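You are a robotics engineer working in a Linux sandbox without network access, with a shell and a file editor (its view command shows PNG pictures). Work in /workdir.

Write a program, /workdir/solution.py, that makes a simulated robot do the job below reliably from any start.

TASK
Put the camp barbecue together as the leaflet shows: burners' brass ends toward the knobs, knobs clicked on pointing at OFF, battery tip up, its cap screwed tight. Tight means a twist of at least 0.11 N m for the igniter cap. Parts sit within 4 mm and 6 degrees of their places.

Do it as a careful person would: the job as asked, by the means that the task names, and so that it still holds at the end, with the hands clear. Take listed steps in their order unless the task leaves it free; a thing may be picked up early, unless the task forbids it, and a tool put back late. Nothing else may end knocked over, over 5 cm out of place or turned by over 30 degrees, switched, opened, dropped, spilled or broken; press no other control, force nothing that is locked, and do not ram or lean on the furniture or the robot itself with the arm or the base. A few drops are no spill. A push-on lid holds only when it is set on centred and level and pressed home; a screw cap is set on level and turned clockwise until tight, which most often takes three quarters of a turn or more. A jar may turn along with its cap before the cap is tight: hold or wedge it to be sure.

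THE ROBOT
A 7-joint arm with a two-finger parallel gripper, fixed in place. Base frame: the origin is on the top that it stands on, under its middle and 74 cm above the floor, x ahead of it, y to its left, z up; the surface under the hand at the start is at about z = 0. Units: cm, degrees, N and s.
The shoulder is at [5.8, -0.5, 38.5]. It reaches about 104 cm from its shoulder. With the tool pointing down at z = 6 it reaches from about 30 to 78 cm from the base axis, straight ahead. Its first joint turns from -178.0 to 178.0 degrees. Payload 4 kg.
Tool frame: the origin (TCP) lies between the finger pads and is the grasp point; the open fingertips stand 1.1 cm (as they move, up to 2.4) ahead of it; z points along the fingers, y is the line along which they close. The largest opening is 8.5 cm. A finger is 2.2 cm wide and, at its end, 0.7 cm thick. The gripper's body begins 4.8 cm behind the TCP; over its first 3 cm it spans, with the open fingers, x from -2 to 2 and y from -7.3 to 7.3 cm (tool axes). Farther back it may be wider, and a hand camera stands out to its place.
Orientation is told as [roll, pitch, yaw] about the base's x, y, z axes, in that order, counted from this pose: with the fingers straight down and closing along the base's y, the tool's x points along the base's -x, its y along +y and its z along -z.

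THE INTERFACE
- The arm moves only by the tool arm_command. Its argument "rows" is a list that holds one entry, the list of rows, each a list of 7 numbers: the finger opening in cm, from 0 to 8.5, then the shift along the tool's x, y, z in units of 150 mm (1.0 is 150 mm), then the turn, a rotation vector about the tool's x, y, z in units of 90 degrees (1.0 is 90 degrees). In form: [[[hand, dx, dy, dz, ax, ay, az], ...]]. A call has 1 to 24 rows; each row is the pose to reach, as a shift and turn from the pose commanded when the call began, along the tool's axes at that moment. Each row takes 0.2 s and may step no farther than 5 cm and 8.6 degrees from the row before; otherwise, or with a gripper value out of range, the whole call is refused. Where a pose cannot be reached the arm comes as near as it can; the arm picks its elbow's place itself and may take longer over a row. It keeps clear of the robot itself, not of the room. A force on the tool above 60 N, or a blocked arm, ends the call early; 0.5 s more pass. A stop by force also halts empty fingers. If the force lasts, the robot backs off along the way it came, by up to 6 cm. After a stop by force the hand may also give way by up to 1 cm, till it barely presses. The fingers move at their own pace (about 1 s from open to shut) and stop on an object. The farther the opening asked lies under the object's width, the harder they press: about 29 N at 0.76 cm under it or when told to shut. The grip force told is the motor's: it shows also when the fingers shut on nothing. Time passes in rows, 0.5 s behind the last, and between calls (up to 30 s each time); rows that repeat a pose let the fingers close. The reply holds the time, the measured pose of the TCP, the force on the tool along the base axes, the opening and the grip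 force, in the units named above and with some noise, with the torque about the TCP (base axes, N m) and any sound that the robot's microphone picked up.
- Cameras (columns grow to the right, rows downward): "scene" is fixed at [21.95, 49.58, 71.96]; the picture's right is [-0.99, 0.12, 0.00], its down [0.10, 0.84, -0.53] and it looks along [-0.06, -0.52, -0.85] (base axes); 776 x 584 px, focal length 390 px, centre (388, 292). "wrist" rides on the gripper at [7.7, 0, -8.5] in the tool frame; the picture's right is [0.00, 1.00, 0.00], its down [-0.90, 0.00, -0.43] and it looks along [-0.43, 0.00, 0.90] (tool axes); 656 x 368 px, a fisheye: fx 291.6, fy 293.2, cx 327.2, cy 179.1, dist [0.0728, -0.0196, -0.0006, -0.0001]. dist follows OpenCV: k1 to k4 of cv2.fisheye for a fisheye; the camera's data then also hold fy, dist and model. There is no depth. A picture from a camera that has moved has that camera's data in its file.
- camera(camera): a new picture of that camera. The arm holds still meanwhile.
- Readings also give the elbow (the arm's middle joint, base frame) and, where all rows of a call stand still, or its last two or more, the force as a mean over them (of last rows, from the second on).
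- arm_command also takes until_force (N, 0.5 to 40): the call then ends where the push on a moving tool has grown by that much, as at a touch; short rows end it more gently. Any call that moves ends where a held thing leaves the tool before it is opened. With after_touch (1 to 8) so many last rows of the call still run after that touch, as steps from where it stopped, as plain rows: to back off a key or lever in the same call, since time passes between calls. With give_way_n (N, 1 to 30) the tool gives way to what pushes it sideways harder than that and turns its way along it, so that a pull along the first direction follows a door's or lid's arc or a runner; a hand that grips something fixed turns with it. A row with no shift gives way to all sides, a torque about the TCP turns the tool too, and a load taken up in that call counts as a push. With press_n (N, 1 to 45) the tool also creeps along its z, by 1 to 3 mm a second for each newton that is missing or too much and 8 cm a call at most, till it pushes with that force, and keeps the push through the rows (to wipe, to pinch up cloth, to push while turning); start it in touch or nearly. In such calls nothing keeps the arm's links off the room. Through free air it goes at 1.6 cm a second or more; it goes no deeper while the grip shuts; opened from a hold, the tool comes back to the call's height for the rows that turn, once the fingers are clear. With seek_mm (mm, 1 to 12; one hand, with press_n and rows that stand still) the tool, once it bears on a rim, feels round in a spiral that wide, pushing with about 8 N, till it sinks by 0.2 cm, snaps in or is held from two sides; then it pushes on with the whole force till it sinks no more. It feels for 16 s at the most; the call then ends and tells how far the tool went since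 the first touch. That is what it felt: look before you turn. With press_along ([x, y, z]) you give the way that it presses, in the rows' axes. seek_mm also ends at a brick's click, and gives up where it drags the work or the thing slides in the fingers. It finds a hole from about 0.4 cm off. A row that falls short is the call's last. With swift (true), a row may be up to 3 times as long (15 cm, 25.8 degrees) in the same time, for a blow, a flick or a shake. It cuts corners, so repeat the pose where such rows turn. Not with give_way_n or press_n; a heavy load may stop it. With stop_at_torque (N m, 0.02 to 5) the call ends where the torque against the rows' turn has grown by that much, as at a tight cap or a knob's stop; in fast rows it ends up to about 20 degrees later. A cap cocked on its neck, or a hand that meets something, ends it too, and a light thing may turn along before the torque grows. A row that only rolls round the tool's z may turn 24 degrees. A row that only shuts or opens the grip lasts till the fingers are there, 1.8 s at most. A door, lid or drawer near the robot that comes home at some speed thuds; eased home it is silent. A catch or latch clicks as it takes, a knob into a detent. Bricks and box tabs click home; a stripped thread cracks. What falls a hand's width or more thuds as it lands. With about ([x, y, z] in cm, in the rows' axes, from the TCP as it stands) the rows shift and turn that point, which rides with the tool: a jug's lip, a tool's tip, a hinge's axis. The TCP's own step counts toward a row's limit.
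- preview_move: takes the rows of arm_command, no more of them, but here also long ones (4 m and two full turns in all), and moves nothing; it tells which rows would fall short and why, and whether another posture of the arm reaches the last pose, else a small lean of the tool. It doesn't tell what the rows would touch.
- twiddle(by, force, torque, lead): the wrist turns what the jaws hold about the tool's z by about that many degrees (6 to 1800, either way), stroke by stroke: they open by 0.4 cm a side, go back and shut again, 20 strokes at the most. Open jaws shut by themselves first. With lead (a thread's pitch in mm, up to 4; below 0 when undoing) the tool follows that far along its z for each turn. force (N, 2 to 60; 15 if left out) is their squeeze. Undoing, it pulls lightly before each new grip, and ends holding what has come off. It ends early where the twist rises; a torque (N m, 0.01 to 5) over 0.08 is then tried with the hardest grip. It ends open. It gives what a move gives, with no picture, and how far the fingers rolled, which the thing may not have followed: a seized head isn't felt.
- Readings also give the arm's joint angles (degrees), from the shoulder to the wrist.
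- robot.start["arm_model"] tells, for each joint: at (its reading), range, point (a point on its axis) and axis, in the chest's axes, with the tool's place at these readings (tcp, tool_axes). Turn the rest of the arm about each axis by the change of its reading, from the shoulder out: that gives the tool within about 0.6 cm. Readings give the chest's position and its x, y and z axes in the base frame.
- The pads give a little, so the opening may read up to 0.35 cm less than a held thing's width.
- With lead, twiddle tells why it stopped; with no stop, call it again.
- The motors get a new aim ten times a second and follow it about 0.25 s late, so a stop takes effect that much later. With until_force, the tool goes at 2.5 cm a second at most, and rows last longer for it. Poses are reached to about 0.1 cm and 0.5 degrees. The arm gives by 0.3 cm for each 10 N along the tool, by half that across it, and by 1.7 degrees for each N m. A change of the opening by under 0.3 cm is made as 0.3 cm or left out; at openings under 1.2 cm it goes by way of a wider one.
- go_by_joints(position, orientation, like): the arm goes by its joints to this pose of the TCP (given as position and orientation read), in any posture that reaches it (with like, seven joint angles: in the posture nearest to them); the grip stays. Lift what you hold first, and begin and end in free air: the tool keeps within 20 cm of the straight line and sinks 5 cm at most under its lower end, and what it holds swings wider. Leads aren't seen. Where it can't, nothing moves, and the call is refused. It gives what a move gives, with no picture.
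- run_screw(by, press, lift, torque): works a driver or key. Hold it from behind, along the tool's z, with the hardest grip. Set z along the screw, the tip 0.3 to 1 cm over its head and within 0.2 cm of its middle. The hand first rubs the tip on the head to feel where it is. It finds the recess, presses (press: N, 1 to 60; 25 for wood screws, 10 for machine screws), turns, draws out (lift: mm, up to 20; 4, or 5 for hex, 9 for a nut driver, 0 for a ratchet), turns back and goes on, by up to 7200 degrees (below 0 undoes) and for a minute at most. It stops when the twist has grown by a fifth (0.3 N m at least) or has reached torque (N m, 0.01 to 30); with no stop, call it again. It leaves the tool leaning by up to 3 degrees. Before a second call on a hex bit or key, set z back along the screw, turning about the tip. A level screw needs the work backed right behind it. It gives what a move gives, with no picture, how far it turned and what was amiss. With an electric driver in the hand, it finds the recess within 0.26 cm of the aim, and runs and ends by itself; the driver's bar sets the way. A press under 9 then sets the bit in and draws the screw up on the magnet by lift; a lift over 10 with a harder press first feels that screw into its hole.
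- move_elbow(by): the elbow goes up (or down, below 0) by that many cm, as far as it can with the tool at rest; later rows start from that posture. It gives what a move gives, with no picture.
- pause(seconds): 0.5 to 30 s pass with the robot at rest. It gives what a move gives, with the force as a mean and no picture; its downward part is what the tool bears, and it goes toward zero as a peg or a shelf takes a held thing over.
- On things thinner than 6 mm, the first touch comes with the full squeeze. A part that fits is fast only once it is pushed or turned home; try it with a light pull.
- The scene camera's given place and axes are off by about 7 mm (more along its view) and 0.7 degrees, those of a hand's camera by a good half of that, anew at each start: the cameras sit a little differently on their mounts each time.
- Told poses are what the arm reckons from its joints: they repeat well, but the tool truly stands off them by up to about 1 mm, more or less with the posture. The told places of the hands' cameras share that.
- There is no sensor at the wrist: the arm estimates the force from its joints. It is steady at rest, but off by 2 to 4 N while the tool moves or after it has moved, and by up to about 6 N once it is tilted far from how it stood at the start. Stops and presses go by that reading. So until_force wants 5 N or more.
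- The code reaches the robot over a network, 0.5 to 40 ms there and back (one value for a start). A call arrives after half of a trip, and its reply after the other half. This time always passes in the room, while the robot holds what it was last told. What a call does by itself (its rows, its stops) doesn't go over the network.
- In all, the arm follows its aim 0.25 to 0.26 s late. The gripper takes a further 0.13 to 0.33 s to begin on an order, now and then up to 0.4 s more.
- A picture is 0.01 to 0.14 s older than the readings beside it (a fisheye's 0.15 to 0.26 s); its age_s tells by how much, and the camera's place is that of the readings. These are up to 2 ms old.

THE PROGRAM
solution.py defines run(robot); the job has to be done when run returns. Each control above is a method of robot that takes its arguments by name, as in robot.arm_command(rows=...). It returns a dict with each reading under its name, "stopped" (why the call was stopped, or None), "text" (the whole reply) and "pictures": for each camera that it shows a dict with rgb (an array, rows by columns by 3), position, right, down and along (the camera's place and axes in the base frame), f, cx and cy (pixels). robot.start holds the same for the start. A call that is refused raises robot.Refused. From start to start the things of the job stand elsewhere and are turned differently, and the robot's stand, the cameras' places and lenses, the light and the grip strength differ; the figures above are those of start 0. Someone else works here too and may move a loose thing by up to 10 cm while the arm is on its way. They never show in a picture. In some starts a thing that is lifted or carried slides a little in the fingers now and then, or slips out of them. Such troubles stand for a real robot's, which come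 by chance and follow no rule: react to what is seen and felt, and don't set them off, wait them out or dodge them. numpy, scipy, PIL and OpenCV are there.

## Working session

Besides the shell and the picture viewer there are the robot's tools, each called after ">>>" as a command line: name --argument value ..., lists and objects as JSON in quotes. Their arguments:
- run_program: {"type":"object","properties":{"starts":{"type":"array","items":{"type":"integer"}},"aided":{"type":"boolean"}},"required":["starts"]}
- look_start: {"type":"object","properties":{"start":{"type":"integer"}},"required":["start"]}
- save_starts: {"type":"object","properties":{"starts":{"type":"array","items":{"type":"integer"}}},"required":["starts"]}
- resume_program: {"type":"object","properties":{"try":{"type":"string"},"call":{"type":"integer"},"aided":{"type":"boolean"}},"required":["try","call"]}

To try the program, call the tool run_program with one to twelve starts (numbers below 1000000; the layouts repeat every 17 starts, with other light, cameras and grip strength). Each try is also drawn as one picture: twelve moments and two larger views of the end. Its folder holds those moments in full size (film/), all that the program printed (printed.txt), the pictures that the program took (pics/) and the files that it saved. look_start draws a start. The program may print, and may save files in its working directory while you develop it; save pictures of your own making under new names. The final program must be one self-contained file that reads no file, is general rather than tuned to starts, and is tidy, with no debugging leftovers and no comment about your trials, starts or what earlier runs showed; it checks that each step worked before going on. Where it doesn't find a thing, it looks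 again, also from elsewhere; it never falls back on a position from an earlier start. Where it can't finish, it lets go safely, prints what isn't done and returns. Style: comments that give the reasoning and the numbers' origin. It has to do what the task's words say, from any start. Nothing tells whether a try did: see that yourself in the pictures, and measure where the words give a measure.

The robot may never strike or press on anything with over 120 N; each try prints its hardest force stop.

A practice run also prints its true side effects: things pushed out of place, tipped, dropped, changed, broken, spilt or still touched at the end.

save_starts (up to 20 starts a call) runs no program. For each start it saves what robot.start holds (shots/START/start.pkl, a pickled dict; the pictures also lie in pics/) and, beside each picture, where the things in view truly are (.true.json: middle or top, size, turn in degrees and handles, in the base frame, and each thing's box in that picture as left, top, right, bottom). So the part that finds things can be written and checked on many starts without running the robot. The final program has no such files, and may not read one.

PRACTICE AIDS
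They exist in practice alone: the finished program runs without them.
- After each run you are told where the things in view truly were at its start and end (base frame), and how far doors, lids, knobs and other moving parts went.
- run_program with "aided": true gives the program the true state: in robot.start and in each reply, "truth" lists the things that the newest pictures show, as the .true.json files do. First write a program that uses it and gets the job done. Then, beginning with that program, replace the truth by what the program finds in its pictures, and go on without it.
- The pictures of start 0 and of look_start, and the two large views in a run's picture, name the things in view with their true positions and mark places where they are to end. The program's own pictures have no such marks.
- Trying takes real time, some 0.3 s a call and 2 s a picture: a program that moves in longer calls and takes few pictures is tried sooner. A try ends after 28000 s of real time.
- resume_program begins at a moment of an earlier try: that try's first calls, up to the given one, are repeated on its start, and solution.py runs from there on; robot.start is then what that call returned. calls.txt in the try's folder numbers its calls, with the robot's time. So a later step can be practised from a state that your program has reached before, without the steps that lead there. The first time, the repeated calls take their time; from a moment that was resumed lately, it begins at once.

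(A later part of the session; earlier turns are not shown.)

```bash
cd /workdir && ls && wc -l src/* && cat mk.sh && cat src/a_geom.py src/b_shapes.py
```

```text
base.py
c2.py
cam.py
dev.py
dr.py
final.py
h.py
hunt.py
lg.sh
mk.sh
old
ov.py
pics
runs
shots
solution.py
src
start0
t.py
t2.py
t3.py
tl.py
tmp
tune.py
vp.py
  209 src/a_geom.py
   75 src/b_shapes.py
  358 src/c_view.py
  162 src/d_kinds.py
  137 src/e_arm.py
  508 src/f_job.py
  101 src/m0.py
   50 src/x_collect.py
   26 src/x_drop.py
   23 src/x_survey.py
   79 src/z_debug.py
 1728 total
cd /workdir; cat src/a_geom.py src/b_shapes.py src/c_view.py src/d_kinds.py src/e_arm.py src/f_job.py > final.py
if [ "$1" = final ]; then cp final.py solution.py; else cat final.py src/z_debug.py > solution.py; fi
python -c "import final" 
import collections
import dataclasses
import functools
import itertools

import cv2
import numpy as np
from scipy.ndimage import uniform_filter
from scipy.spatial import ConvexHull
from scipy.spatial.transform import Rotation

# ----------------------------------------------------------------------------------------------
# Poses are 4 x 4 matrices; lengths are in cm and angles in degrees.
# ----------------------------------------------------------------------------------------------

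inv = np.linalg.inv
SAME = np.eye(4)
DOWN = np.diag([-1.0, 1.0, -1.0, 1.0])  # the tool at roll, pitch and yaw 0


def shift(x=0.0, y=0.0, z=0.0):
    pose = np.eye(4)
    pose[:3, 3] = x, y, z
    return pose


def spin(x=0.0, y=0.0, z=0.0):
    """The turn by this rotation vector."""
    pose = np.eye(4)
    pose[:3, :3] = cv2.Rodrigues(np.radians(np.array([x, y, z], float)))[0]
    return pose


def nudge(six):
    return shift(*six[:3]) @ spin(*six[3:6])


def turn_of(pose):
    return Rotation.from_matrix(pose[:3, :3]).as_rotvec(degrees=True)


def apply(pose, points):
    return np.asarray(points, float) @ pose[:3, :3].T + pose[:3, 3]


def at_height(pose, z):
    return shift(z=z - pose[2, 3]) @ pose


def slid(pose, numbers):
    """The pose moved in its own level plane: by x, by y and by a yaw."""
    return pose @ shift(*numbers[:2]) @ spin(z=numbers[2])


def about(point, turn):
    return shift(*point) @ turn @ shift(*-np.asarray(point))


def heading(pose):
    """The yaw, read from the y axis: the closing line of the tool, the length of a part."""
    return np.degrees(np.arctan2(-pose[0, 1], pose[1, 1]))


def tilt(pose):
    return np.degrees(np.arccos(np.clip(pose[2, 2], -1, 1)))


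def apart(a, b):
    """The level distance between two poses."""
    return np.linalg.norm(a[:2, 3] - b[:2, 3])


def wrap(angle):
    return (angle + 180) % 360 - 180


def unit(vectors):
    return vectors / (np.linalg.norm(vectors, axis=-1, keepdims=True) + 1e-9)


def sin(angle):
    return np.sin(np.radians(angle))


def cos(angle):
    return np.cos(np.radians(angle))


# ----------------------------------------------------------------------------------------------
# Shapes. One model of each thing serves to find it, to measure it and to keep clear of it.
# ----------------------------------------------------------------------------------------------

COLOURS = ["wood", "red", "white", "dark", "brass", "blue", "grey", "slate"]


class Prism:
    """A convex outline drawn out along one axis. A round one shows no creases on its side."""

    def __init__(self, outline, axis, span, colour=None, rounded=False):
        outline = np.array(outline, float)
        outline = outline[ConvexHull(outline).vertices]
        sides = np.roll(outline, -1, axis=0) - outline
        normals = np.insert(unit(sides[:, ::-1] * [1, -1]), axis, 0, axis=1)
        low, high = (np.insert(outline, axis, end, axis=1) for end in span)
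        along = np.eye(3)[axis]
        self.colour = colour
        self.normals = np.vstack([normals, -along, along])
        self.offsets = (np.vstack([low, high]) @ self.normals.T).max(axis=0)
        self.edges = []  # two ends, the normals of the two faces, whether it is rounded off
        for i, normal in enumerate(normals):
            j = (i + 1) % len(normals)
            self.edges += [(low[i], low[j], normal, -along, False),
                           (high[i], high[j], normal, along, False),
                           (low[j], high[j], normal, normals[j], rounded)]

    def distance(self, points):
        """Below zero inside; outside it is never more than the true distance."""
        return (points @ self.normals.T - self.offsets).max(axis=-1)

    def hides(self, eye, points, margin):
        """Whether the line of sight to each point passes within `margin` of the prism."""
        room = self.offsets + margin - self.normals @ eye
        rate = (points - eye) @ self.normals.T
        share = room / np.where(np.abs(rate) < 1e-9, 1e-9, rate)
        enter = np.where(rate <= -1e-9, share, 0).max(axis=-1)
        leave = np.where(rate > -1e-9, share, 1).min(axis=-1)
        return enter < leave


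def box(x, y, z, colour=None):
    return Prism(list(itertools.product(x, y)), 2, sorted(z), colour)


def rod(radius, z, colour=None, at=(0, 0), sides=24):
    angles = np.arange(sides) * 360 / sides
    return Prism(np.c_[cos(angles), sin(angles)] * radius + at, 2, z, colour, rounded=True)


def bar(half_profile, y, colour=None):
    """A prism along y; its profile, in x and z, is the same on both sides."""
    return Prism([(side * x, z) for x, z in half_profile for side in (1, -1)], 1, y, colour)


class Shape:
    """Prisms that make up a thing, with points about `spacing` apart along their edges."""

    def __init__(self, *prisms, spacing=0.5, shiny=False):
        self.prisms, self.shiny = prisms, shiny
        samples = []
        for prism in prisms:
            colour = COLOURS.index(prism.colour) if prism.colour else -1
            for a, b, left, right, rounded in prism.edges:
                count = int(np.ceil(np.linalg.norm(b - a) / spacing))
                points = a + np.outer((np.arange(count) + 0.5) / count, b - a)
                for other in prisms:  # where prisms of one colour join, there is no edge
                    if other is not prism and other.colour == prism.colour:
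                        for way in (2 * left - right, 2 * right - left):
                            points = points[other.distance(points + 0.01 * way) > 0]
                facts = [*unit(b - a), *left, *right, rounded, colour]
                samples.append(np.c_[points, np.tile(facts, (len(points), 1))])
        samples = np.vstack(samples)
        self.points, self.tangents, self.left, self.right = np.split(samples[:, :12], 4, axis=1)
        self.rounded, self.colours = samples[:, 12] > 0, samples[:, 13].astype(int)
        self.corners = np.array([edge[0] for prism in prisms for edge in prism.edges])
        self.bounds = self.corners.min(axis=0), self.corners.max(axis=0)
        self.middle = np.mean(self.bounds, axis=0)
        self.radius = np.linalg.norm(self.points[:, :2], axis=1).max()
        self.long = self.radius > 5

    def lowest(self, pose):
        return apply(pose, self.corners)[:, 2].min()

    def grounded(self, pose):
        """The pose, raised or lowered until the shape just touches the plane z = 0."""
        return shift(z=-self.lowest(pose)) @ pose

    def distance(self, points):
        return np.min([prism.distance(points) for prism in self.prisms], axis=0)

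    def spans(self, points):
        """Whether any of the points lies within the shape's bounding box."""
        return np.all((points > self.bounds[0]) & (points < self.bounds[1]), axis=1).any()

    def hides(self, eye, points, margin):
        return np.any([prism.hides(eye, points, margin) for prism in self.prisms], axis=0)

    def edges_seen_from(self, eye):
        """The numbers of the edge points that show from there; and which points lie on creases."""
        left = np.sum((eye - self.points) * self.left, axis=1) > 0
        right = np.sum((eye - self.points) * self.right, axis=1) > 0
        facing = np.flatnonzero(np.where(self.rounded, left ^ right, left | right) & (self.colours >= 0))
        return facing[~self.hides(eye, self.points[facing], -0.02)], left & right


Thing = collections.namedtuple("Thing", "shape pose")


def gap(a, b):
    """The distance between two things, counted up to 3 cm."""
    least = 3.0
    for one, other in ((a, b), (b, a)):
        points = apply(inv(other.pose) @ one.pose, one.shape.points)
        low, high = other.shape.bounds
        points = points[np.all((points > low - least) & (points < high + least), axis=1)]
        if len(points):
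            least = min(least, other.shape.distance(points).min())
    return least


# The things' sizes were measured in close pictures and by the opening of the fingers. A part's
# origin is the middle of its foot. The long ones run along y; a knob points along +y.
TUBE_PROFILE = [(0.6, 0), (1.1, 0.4), (1.1, 1.2), (0.6, 1.6)]
TUBE = Shape(bar(TUBE_PROFILE, (-5.22, 7.3), "white"), bar(TUBE_PROFILE, (-7.3, -5.22), "brass"), shiny=True)
GUARD = Shape(*(Prism([(s * x, z) for x, z in sheet], 1, (-8.1, 8.1), "slate") for s in (1, -1)
                for sheet in ([(2.2, 0), (2.2, 0.9), (2.05, 0.9), (2.05, 0)],
                              [(2.2, 0.9), (0, 2.1), (0, 1.93), (2.2, 0.73)])))
GRIDDLE = Shape(box((-4.37, 4.37), (-8.77, 8.77), (0, 0.4), "dark"),
                *(box((s * 4.08, s * 4.37), (-8.77, 8.77), (0, 2.13), "dark") for s in (1, -1)),
                *(box((-4.37, 4.37), (s * 8.5, s * 8.77), (0, 1.15), "dark") for s in (1, -1)))
BARS = 2.07  # from one bar of a grate to the next
GRATE = Shape(*(box((x - 0.24, x + 0.24), (-8.79, 8.79), (0.05, 1.03), "dark")
                for x in BARS * np.arange(-2, 3)),
              *(box((-4.38, 4.38), (s * 8.22, s * 8.79), (0.05, 1.03), "dark") for s in (1, -1)))
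# The battery's bare upper third mirrors the table, so it is given no colour.
BATTERY = Shape(rod(0.69, (0, 3.3), "blue"), rod(0.69, (3.3, 4.76)), rod(0.69, (4.76, 4.78), "grey"))
CAP = Shape(rod(1.5, (0, 2.6), "dark"), rod(0.83, (2.6, 2.92), "red"))
THREAD = 0.6  # how far the cap sinks as it is screwed on
KNOB = Shape(rod(1.69, (0, 1.13), "dark"), bar([(0.6, 1.13), (0.54, 2.67)], (-1.62, 1.62), "dark"),
             box((-0.23, 0.23), (0.28, 1.56), (2.67, 2.69), "white"), spacing=0.25)

# The barbecue's origin is on the table under the middle of its firebox; the knobs' deck lies at -y.
STEMS = [(x, -13.05) for x in (-10.5, -4.0, 2.5)]
WELL = (10.3, -13.05)
BARBECUE = Shape(
    box((-14.15, 14.15), (-16.75, -9.6), (0, 9.65)), box((-14, 14), (-9.5, 9.5), (0, 2.5)),  # deck, floor
    *(box((-14.15, 14.15), (s * 9.0, s * 9.6), (0, 10.4)) for s in (1, -1)),  # walls
    *(box((s * 13.6, s * 14.15), (-9.6, 9.6), (0, 10.4)) for s in (1, -1)),
    *(rod(0.28, (9.65, 10.9), at=at, sides=4) for at in STEMS),
    rod(1.05, (9.65, 10.3), at=WELL, sides=8),
    box((14, 16.3), (-13.8, -12.3), (4, 6.5)),  # gas inlet
    *(box((s * 14, s * 16.85), (-4.9, 4.9), (8, 9)) for s in (1, -1)), spacing=1)  # handles
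# Its pose is measured by what stays in sight to the end: the deck, the rounded rim and the sockets.
RIM = [(s * (0.09 + 0.2 * sin(a)), 10.23 + 0.2 * cos(a)) for s in (1, -1) for a in (10, 35, 60, 90)]
TOP = Shape(
    box((-14.15, 14.15), (-16.73, -9.5), (9.64, 9.65), "red"),
    *(Prism(np.add(RIM, (s * 9.29, 0)), 0, (-13.6, 13.6), "red", rounded=True) for s in (1, -1)),
    *(Prism(np.add(RIM, (s * 13.87, 0)), 1, (-9.6, 9.6), "red", rounded=True) for s in (1, -1)),
    *(rod(0.9, (9.65, 9.8), "white", at) for at in STEMS),
    rod(1.05, (9.65, 10.3), "dark", WELL))

LEAFLET = Shape(Prism([(-9.65, 0), (3.3, 26.5), (3.4, 26.5), (-9.55, 0)], 0, (-21, 21), "white"),
                Prism([(-9.5, 0), (3.4, 26.4), (9.65, 0)], 0, (-20.9, 20.9)), spacing=1.5)
BLOCK = Shape(rod(3.1, (0, 2.2), sides=12), spacing=1.5)  # round the 4.4 cm square, however it is turned
TABLE = Shape(box((-150, 150), (-150, 150), (-20, 0)), spacing=100)
# The robot's own stand, in the base frame: foot, plate, first link and camera pole.
STAND = Shape(rod(12.5, (0, 4), sides=16), box((-10, 11.5), (-14, 21), (7.3, 10)),
              rod(5, (10, 45), at=(6, 0), sides=8), rod(4.5, (10, 70), at=(-6, 16), sides=8), spacing=1.5)
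# Behind the hand, in the tool frame: the camera with its bracket, and the wrist.
WRIST = Shape(box((0, 10), (-2.5, 2.5), (-12, -7.5)), box((0, 9), (-4.5, 4.5), (-16.5, -12)),
              box((-5.5, -3), (-2.3, 2.3), (-11.5, -7.5)), rod(4.8, (-36, -14), sides=8), spacing=1.5)
WIDEST = 8.5


def fingertip(width):
    """How far the tips stand ahead of the TCP. On their 5.75 cm links they swing from 1.1 to 2.4."""
    return 1.1 - 4.4 + np.sqrt(5.75 ** 2 - (width / 2 - 0.57) ** 2)


@functools.cache
def hand(width):
    """The gripper at an opening, in the tool frame; its linkage is as the hand camera shows it."""
    inner, tip = width / 2, fingertip(width)
    swing = np.degrees(np.arccos((inner - 0.57) / 5.75)) - 56.7
    y, z = 3.06 + 3.17 * cos(swing), -8.35 + 3.17 * sin(swing)
    finger = [(inner, tip), (inner + 0.7, tip), (inner + 1.15, tip - 1.2),
              (inner + 1.15, tip - 4), (inner, tip - 4)]
    links = [(inner + 0.1, tip - 3.9), (inner + 1.2, tip - 3.9), (inner + 3.2, tip - 4.7),
             (y + 0.7, z), (y + 0.3, z - 0.8), (0.7, -8.5)]
    knuckle = [(inner + 0.1, tip - 3.9), (inner + 1.3, tip - 3.9), (2, -8.5), (0.7, -8.5)]
    return Shape(*(Prism([(s * a, b) for a, b in outline], 0, (-half, half))
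                   for s in (1, -1) for outline, half in ((finger, 1.1), (links, 1.3), (knuckle, 2.0))),
                 box((-2.0, 2.0), (-3.8, 3.8), (-8.7, -6.3)), rod(3.8, (-14, -8.7), sides=12), spacing=1)
```

```bash
cd /workdir && cat src/c_view.py
```

```text
# ----------------------------------------------------------------------------------------------
# Seeing.
# ----------------------------------------------------------------------------------------------

MOUNT = shift(7.7, 0, -8.5) @ spin(y=-25.5) @ spin(z=90)  # the hand camera as told, in the tool frame


def ramp(value, low, high):
    return np.clip((value - low) / (high - low), 0, 1)


def sample(image, pixels):
    pixels = pixels.astype(np.float32)
    return cv2.remap(image, pixels[..., 0], pixels[..., 1], cv2.INTER_LINEAR)


class View:
    """A picture, the camera's pose, and how much each pixel looks like each of the COLOURS."""

    def __init__(self, picture, pose, blinds=()):
        self.picture, self.pose, self.blinds = picture, pose, list(blinds)
        self.rgb = cv2.GaussianBlur(picture["rgb"].astype(np.float32), (0, 0), 0.6)
        shade = np.log(self.rgb + 8)
        # Colours are judged against the table top, which takes out the light and the colour cast.
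        red, green, blue = np.moveaxis(shade, -1, 0)
        table = (np.abs(red - green - 0.28) < 0.17) & (np.abs(green - blue - 0.55) < 0.35) & (green > 4.2)
        table = np.median(shade[table], axis=0) if table.mean() > 0.01 else (5.3, 5.1, 4.75)
        red, green, blue = np.moveaxis(shade - np.float32(table), -1, 0)
        redder, yellower = red - green, green - blue
        is_red, is_brass = ramp(redder, 0.15, 0.4), ramp(yellower - redder, 0.12, 0.3)
        # Where red is clipped, it is taken to fade with the yellow, as it does on shiny wood.
        redder = np.where(self.rgb[..., 0] > 245, np.maximum(redder, np.minimum(0.6 * yellower, 0)), redder)
        # Steel and black plastic are 0.5 less saturated than the wood; thin bars make up by darkness.
        is_grey = ramp(0.4 * np.maximum(-green - 0.2, 0) - redder - yellower, 0.22, 0.42) * (1 - is_red)
        # The flame guards are 0.1 bluer than the firebox, and the battery is bluer again by as much.
        is_slate = is_grey * (0.3 + 0.7 * ramp(-cv2.blur(yellower, (3, 3)), 0.27, 0.36))
        self.colours = np.float32([(1 - is_grey) * (1 - is_red) * (1 - is_brass), is_red,
                                   is_grey * ramp(green, -0.45, -0.1), is_grey * ramp(-green, 0.1, 0.4),
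                                   is_brass, ramp(-yellower, 0.38, 0.54), is_grey, is_slate])

    def project(self, points):
        picture = self.picture
        x, y, z = np.moveaxis(apply(inv(self.pose), points), -1, 0)
        if picture.get("model") == "fisheye":
            radius = np.hypot(x, y) + 1e-9
            angle = np.arctan2(radius, z)
            scale = angle * np.polyval([*picture["dist"][::-1], 1], np.minimum(angle, 1.3) ** 2) / radius
        else:
            scale = 1 / np.maximum(z, 1e-3)
        return np.stack([x * scale * picture["f"] + picture["cx"],
                         y * scale * picture.get("fy", picture["f"]) + picture["cy"]], axis=-1)

    def framed(self, pixels):
        """Whether pixels lie in the picture and clear of a fisheye's black corners."""
        size = np.array(self.rgb.shape[1::-1])
        inside = np.all((pixels > 3) & (pixels < size - 4), axis=-1)
        return inside & (np.linalg.norm(pixels - size / 2, axis=-1) < size[0] / 2 - 8)

    def shows(self, points):
        seen = self.framed(self.project(points))
        for shape, pose in self.blinds:
            seen &= ~shape.hides(apply(inv(pose), self.pose[:3, 3]), apply(inv(pose), points), 0.2)
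        return seen

    def unblinded(self):
        """Like `shows`, but as a mask over the picture: coarser, and quicker for many points."""
        mask = np.float32(self.framed(np.moveaxis(np.indices(self.rgb.shape[:2])[::-1], 0, -1)))
        for shape, pose in self.blinds:
            for prism in shape.prisms:
                points = np.vstack([np.linspace(*edge[:2], 4) for edge in prism.edges])
                cv2.fillConvexPoly(mask, cv2.convexHull(np.int32(self.project(apply(pose, points)))), 0)
        return cv2.erode(mask, np.ones((5, 5), np.uint8))

    def match(self, shape, pose, reach):
        """Looks across the shape's edges, `reach` pixels each way, for the edges in the picture.

        Gives the points' numbers, their outward normals in the picture, the matches and their worth."""
        seen, creases = shape.edges_seen_from(apply(inv(pose), self.pose[:3, 3]))
        seen = seen[self.shows(apply(pose, shape.points[seen]))]
        points = shape.points[seen]
        if not len(seen):
            return seen, np.zeros((0, 2)), np.zeros((0, 2)), np.zeros(0)
        pixels, along, outward = (self.project(apply(pose, points + 0.02 * way)) for way in (
            0, shape.tangents[seen], shape.left[seen] + shape.right[seen]))
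        normals = unit((along - pixels)[:, ::-1] * [1, -1])
        normals *= np.where(np.sum(normals * (outward - pixels), axis=1) < 0, -1, 1)[:, None]
        steps = np.arange(-reach - 2, reach + 2.1, 0.5)
        across = pixels[:, None] + steps[:, None] * normals[:, None]
        rgb = sample(self.rgb, across)
        slope = np.linalg.norm(rgb[:, 2:] - rgb[:, :-2], axis=-1)[:, 2:-2]
        own = np.array([sample(colour, across) for colour in self.colours])[
            shape.colours[seen], np.arange(len(seen))]
        # An outline counts most where the shape's own colour ends; a crease has it on both sides.
        inside, outside = own[:, :-8], own[:, 8:]
        fitting = np.where(creases[seen, None], 0.3 * inside * outside,
                           0.15 + 0.85 * ramp(inside - outside, 0, 1))
        if shape.shiny and reach <= 3:  # any facet may mirror its surroundings; all its edges are crisp
            fitting = 0.15 + 0.85 * np.maximum(inside, outside)
        before, here, after = slope[:, :-2], slope[:, 1:-1], slope[:, 2:]
        worth = (here >= before) * (here > after) * fitting * self.framed(across[:, 4:-4])
        worth *= ramp(here / (rgb[:, 4:-4].mean(axis=-1) + 20), 0.03, 0.15)
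        best = np.arange(len(seen)), np.argmax(worth * np.exp(-(steps[4:-4] / reach) ** 2), axis=1)
        peak = (after - before)[best] / (4 * here - 2 * before - 2 * after + 1e-6)[best]
        offset = steps[4:-4][best[1]] + 0.5 * np.clip(peak, -0.5, 0.5)
        return seen, normals, pixels + offset[:, None] * normals, worth[best]


def fit(shape, views, place, spread, reaches=(8, 5, 3, 2)):
    """The numbers that make `place(numbers, view)` put the shape's edges on those in the views.

    `spread` tells how far from zero each number is likely to be. Also gives the share of the
    edges that was met."""
    numbers = np.zeros(len(spread))
    for reach in reaches:
        matches = [view.match(shape, place(numbers, view), reach) for view in views]
        worth = np.concatenate([match[3] for match in matches])

        def misses(trial):
            return np.concatenate([
                np.sum((view.project(apply(place(trial, view), shape.points[seen])) - found) * normals, 1)
                for view, (seen, normals, found, _) in zip(views, matches)])

        miss = misses(numbers)
        slopes = np.transpose([misses(numbers + 0.01 * way) - miss for way in np.eye(len(spread))]) / 0.01
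        step, stiffness = np.zeros(len(spread)), 1 / np.square(spread)
        for scale in np.geomspace(reach, reach / 4, 6):
            weighted = slopes.T * 0.2 * worth / (1 + ((miss + slopes @ step) / scale) ** 2) ** 2
            step = -np.linalg.solve(weighted @ slopes + np.diag(stiffness),
                                    weighted @ miss + stiffness * numbers)
        numbers = numbers + step
    return numbers, np.sum(worth * (np.abs(misses(numbers)) < 1.2)) / max(len(worth), 20)


def ends_met(shape, view, pose):
    """The share of the crosswise edges that is met: only they tell that a long part has slid."""
    seen, _, _, worth = view.match(shape, pose, 2)
    worth = worth[np.abs(shape.tangents[seen, 1]) < 0.7]
    return worth.sum() / max(len(worth), 5)


def patch(colour, z, xs, ys):
    return colour, z, np.array(list(itertools.product(xs, ys)), float)


def ring(colour, z, radius):
    return colour, z, radius * np.c_[cos(np.arange(12) * 30), sin(np.arange(12) * 30)]


class Chart:
    """What several views show on level planes over a rectangle, which is centred on `frame`."""

    def __init__(self, views, frame, half_size, cell):
        self.views, self.frame, self.cell, self.layers = views, frame, cell, {}
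        self.grid = np.stack(np.meshgrid(*(np.arange(-half, half, cell) for half in half_size), [0.0]),
                             axis=-1)[:, :, 0]

    def layer(self, z):
        if z not in self.layers:
            points = apply(self.frame @ shift(z=z), self.grid)
            # What no view shows looks a little like anything.
            weights, sums = 0.02, np.full((len(COLOURS), *points.shape[:2]), 0.02 * 0.2, np.float32)
            for view in self.views:
                pixels = view.project(points)
                nearness = (60 / np.linalg.norm(points - view.pose[:3, 3], axis=-1)) ** 4
                weight = np.float32(nearness) * sample(view.unblinded, pixels)
                sums = sums + weight * np.array([sample(colour, pixels) for colour in view.colours])
                weights = weights + weight
            self.layers[z] = dict(zip(COLOURS, sums / weights))
        return self.layers[z]

    def bareness(self):
        wood = cv2.blur(np.float32(self.layer(0)["wood"]), (5, 5)) > 0.6  # the blur takes out knots and seams
        return cv2.distanceTransform(np.uint8(wood), cv2.DIST_L2, 5) * self.cell

    def bare(self, points):
        """How far the bare table top stretches round each of the points."""
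        cells = (apply(inv(self.frame), points) - self.grid[0, 0])[None, :, :2] / self.cell
        return sample(self.bareness, cells)[0]

    def search(self, probes, yaws, spacing, least):
        """Poses, best first and `spacing` apart, at which all probes meet their colours."""
        rows, columns = self.grid.shape[:2]
        scores = np.ones((len(yaws), rows, columns), np.float32)
        for colour, z, points in probes:
            rim = int(np.linalg.norm(points, axis=1).max() / self.cell) + 2
            layer = np.pad(self.layer(z)[colour], rim, constant_values=0.2)
            for score, yaw in zip(scores, yaws):
                cells = np.rint(points @ spin(z=yaw)[:2, :2].T / self.cell).astype(int) + rim
                score *= 0.1 + 0.9 * sum(layer[y:y + rows, x:x + columns] for x, y in cells) / len(cells)
        best, found = scores.max(axis=0) ** (1 / len(probes)), []
        while best.max() > least and len(found) < 8:
            y, x = np.unravel_index(best.argmax(), best.shape)
            yaw = yaws[scores[:, y, x].argmax()]
            found.append((self.frame @ shift(*self.grid[y, x]) @ spin(z=yaw), best[y, x]))
            best[np.linalg.norm(self.grid - self.grid[y, x], axis=-1) < spacing] = 0
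        return found


# ----------------------------------------------------------------------------------------------
# Hunting for a part that has fallen, and so may lie anywhere and any way up.
# ----------------------------------------------------------------------------------------------

CHANCE = np.random.default_rng(0)
WAYS = unit(CHANCE.normal(size=(400, 3)))  # directions about 10 degrees apart
RANGE = 10  # how far from a spot a hunt goes: as far as most parts bounce


def lookup(image, pixels, *layers):
    """The image's values at pixels that are given as complex numbers."""
    rows, columns = (np.clip(along + 0.5, 0, size - 1).astype(int)
                     for along, size in zip((pixels.imag, pixels.real), image.shape[-2:]))
    return image[(*layers, rows, columns)]


@functools.lru_cache(32)
def blurred(view, blur):
    """A view's edges and colours, spread over `blur` pixels.

    An edge is a complex number with twice the angle of its normal, so that speckle cancels out."""
    slope = (cv2.Sobel(view.rgb, -1, 1, 0) + 1j * cv2.Sobel(view.rgb, -1, 0, 1)) / 8
    edges = np.sum(slope ** 2, axis=-1) / (view.rgb.mean(axis=-1) + 20) ** 2
    edges *= view.unblinded * ramp(np.abs(edges) ** 0.5, 0.025, 0.1) / (np.abs(edges) + 1e-9)
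    edges = cv2.GaussianBlur(np.dstack([edges.real, edges.imag]), (0, 0), blur) @ [1, 1j]
    edges *= 0.8 * np.hypot(blur, 1)  # this brings a lone edge back to 1
    return (edges / np.maximum(np.abs(edges), 1),
            np.array([cv2.GaussianBlur(colour, (0, 0), blur / 2) for colour in view.colours]))


@functools.cache
def outlines(shape):
    """For each of the WAYS, 48 edge points that show from there: place, direction, colour, crease."""
    table = []
    for way in WAYS:
        seen, creases = shape.edges_seen_from(shape.middle + 25 * way)
        # Creases are faint, and the few crosswise edges have to fix a long part lengthwise.
        crosswise = shape.long & (np.abs(shape.tangents[seen, 1]) < 0.7)
        weights = np.cumsum(np.where(creases[seen], 0.4, 1) * (1 + crosswise))
        seen = seen[np.searchsorted(weights / weights[-1], (np.arange(48) + 0.5) / 48)]
        sense = np.sign(np.cross(shape.tangents[seen], shape.left[seen] + shape.right[seen]) @ way + 1e-9)
        table.append(np.c_[shape.points[seen] - shape.middle, shape.tangents[seen] * sense[:, None],
                           shape.colours[seen], creases[seen]])
    return np.array(table)


def likeness(shape, views, turns, middles, blur):
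    """For many poses at once: how well the shape's edges and colours lie on those in the views."""
    total = 0
    for view in views:
        eyes = np.einsum("nji,nj->ni", turns, view.pose[:3, 3] - middles)
        outline = outlines(shape)[np.argmax(eyes @ WAYS.T, axis=1)]
        points, tangents = (outline[..., i:i + 3] @ turns.transpose(0, 2, 1) for i in (0, 3))
        pixels, ahead = (view.project(middles[:, None] + points + far * tangents) @ [1, 1j] for far in (0, 0.05))
        inward = 1j * (ahead - pixels) / (np.abs(ahead - pixels) + 1e-9)
        edges, colours = blurred(view, blur)
        edge = np.clip((lookup(edges, pixels) * inward.conj() ** 2).real, 0, 1)
        inside, outside = (lookup(colours, pixels + side * inward, outline[..., 6].astype(int))
                           for side in (blur, -blur))
        score = (0.2 + edge) * (0.05 + inside) * np.where(outline[..., 7], 0.7 * outside, 1 - 0.75 * outside)
        total = total + np.where(lookup(view.unblinded, pixels), score, 0.1).mean(axis=1)
    return total / len(views)


class Volume:
    """How much each half centimetre of the space round a spot looks like a shape from all sides."""

    def __init__(self, shape, views, spot, things):
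        level = np.arange(-RANGE - shape.radius, RANGE + shape.radius, 0.5)
        self.grid = np.stack(np.meshgrid(level + spot[0, 3], level + spot[1, 3], np.arange(-0.5, 17, 0.5),
                                         indexing="ij"), axis=-1)
        self.bones = 0.9 * (shape.points[np.linspace(0, len(shape.points) - 1, 24, dtype=int)] - shape.middle)
        sums, counts = 0.1, 0.3  # what no view shows looks a little like anything
        for view in views:
            own = view.colours[np.unique(shape.colours[shape.colours >= 0])].max(axis=0)
            pixels = view.project(self.grid) @ [1, 1j]
            seen = lookup(view.unblinded, pixels)
            sums, counts = sums + seen * lookup(cv2.dilate(own, np.ones((5, 5))), pixels), counts + seen
        self.looks = (sums / counts) ** 2
        # A dark part stands out from what is round it; the dark firebox does not.
        self.looks *= 1 - 0.85 * uniform_filter(self.looks, (13, 13, 1), mode="nearest")
        self.looks[:, :, 0] = -1  # the table; where a known thing is, no other can be
        for other, pose in things:
            points = apply(inv(pose), self.grid)
            near = np.all((points > other.bounds[0] - 0.3) & (points < other.bounds[1] + 0.3), axis=-1)
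            near[near] = other.distance(points[near]) < (-0.2 if other is BARBECUE else 0.25)
            self.looks[near] = -1
        self.odds = np.maximum(self.looks, 1e-4) ** 3 * (np.abs(self.grid - spot[:3, 3])[..., :2].max(-1) < RANGE)

    def draw(self, count):
        """Random places, more of them where it looks right."""
        cells = CHANCE.choice(self.odds.size, count, p=self.odds.ravel() / self.odds.sum())
        return self.grid.reshape(-1, 3)[cells] + CHANCE.uniform(-0.25, 0.25, (count, 3))

    def filling(self, turns, middles):
        """The looks at 24 points of the shape, for many poses at once."""
        cells = np.rint((self.bones @ turns.transpose(0, 2, 1) + middles[:, None] - self.grid[0, 0, 0]) / 0.5)
        return self.looks[tuple(np.clip(cells.astype(int), 0, np.subtract(self.looks.shape, 1)).T)].T


def holes(views, pose):
    """The ripple on a burner's upper face, where two rows of holes come every 0.7 cm."""
    ys, ripple = np.arange(-4.5, 5, 0.1), 0
    points = apply(pose, np.stack(np.meshgrid([-0.3, 0.3], ys, [1.6]), axis=-1)[:, :, 0])
    for view in views:
        if unit(view.pose[:3, 3] - pose[:3, 3]) @ pose[:3, 2] > 0.2:
            shade = np.log(sample(view.rgb, view.project(points)).mean(axis=-1) + 8)
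            shade = np.clip(shade - cv2.blur(shade, (1, 7)), -0.2, 0.2)
            ripple += np.abs(np.exp(2j * np.pi * ys / 0.7) @ shade).mean() / len(ys) - 0.012
    return ripple  # below zero for plain steel (0.002 a view), above it for holes (0.06)


def hunt(shape, views, spot, things):
    """How sure it is, and the pose, of the best find of a shape round a spot.

    Many random poses are sifted by colour; the best then climb to ever less blurred edges."""
    volume = Volume(shape, views, spot, things)

    def rated(rate, turns, middles):
        return np.concatenate([rate(turns[i:i + 4000], middles[i:i + 4000]) for i in range(0, len(turns), 4000)])

    def score(turns, middles, blur=6):
        clashes = np.mean(volume.filling(turns, middles) < 0, axis=1)
        return likeness(shape, views, turns, middles, blur) * (1 - 1.5 * clashes)

    turns = Rotation.random(500000 if shape.long else 50000, random_state=CHANCE).as_matrix()
    if shape in (GRIDDLE, GRATE):  # these fall flat, and look much the same from below
        turns = turns[turns[:, 2, 2] > cos(55)]
    middles = volume.draw(len(turns))
    scores = rated(lambda *poses: volume.filling(*poses).mean(axis=1), turns, middles)
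    half = (shape.bounds[1] - shape.bounds[0]) / 2
    # Steps that move the edges by about the blur, at 12 pixels to the centimetre.
    strides = np.r_[1 / np.hypot(np.roll(half, 1), np.roll(half, 2)), np.maximum(half / 4, 1)] / 12
    for keep, blur, rounds in ((30000, 6, 0), (1500, 6, 20), (500, 4, 30), (150, 2.5, 50), (50, 1.5, 80)):
        turns, middles = (values[np.argsort(-scores)[:keep]] for values in (turns, middles))
        scores = rated(functools.partial(score, blur=blur), turns, middles)
        for _ in range(rounds):
            steps = CHANCE.normal(size=(keep, 6)) * CHANCE.integers(0, 2, (keep, 6))
            steps *= blur * strides * CHANCE.lognormal(0, 0.7, (keep, 1))
            trials = (turns @ Rotation.from_rotvec(steps[:, :3]).as_matrix(),
                      middles + np.einsum("nij,nj->ni", turns, steps[:, 3:]))
            trials += (score(*trials, blur),)
            better = trials[2] > scores
            turns[better], middles[better], scores[better] = (trial[better] for trial in trials)
    best, finds = shift(*middles[scores.argmax()]), []
    best[:3, :3] = turns[scores.argmax()]
    for roll in range(0, 180, 15) if shape is TUBE else [0]:  # only sharp edges tell a tube's roll
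        def place(numbers, _=None):
            return best @ spin(y=roll) @ nudge(numbers) @ shift(*-shape.middle)

        numbers, share = fit(shape, views, place, [1, 1, 1, 10, 10, 10], (3, 3, 2, 2))
        finds.append((share, place(numbers)))
    share, pose = max(finds, key=lambda find: find[0])
    if shape is TUBE:
        pose = max(pose, pose @ about(shape.middle, spin(y=180)), key=functools.partial(holes, views))
    return np.sqrt(share * max(scores.max(), 0)), pose
```

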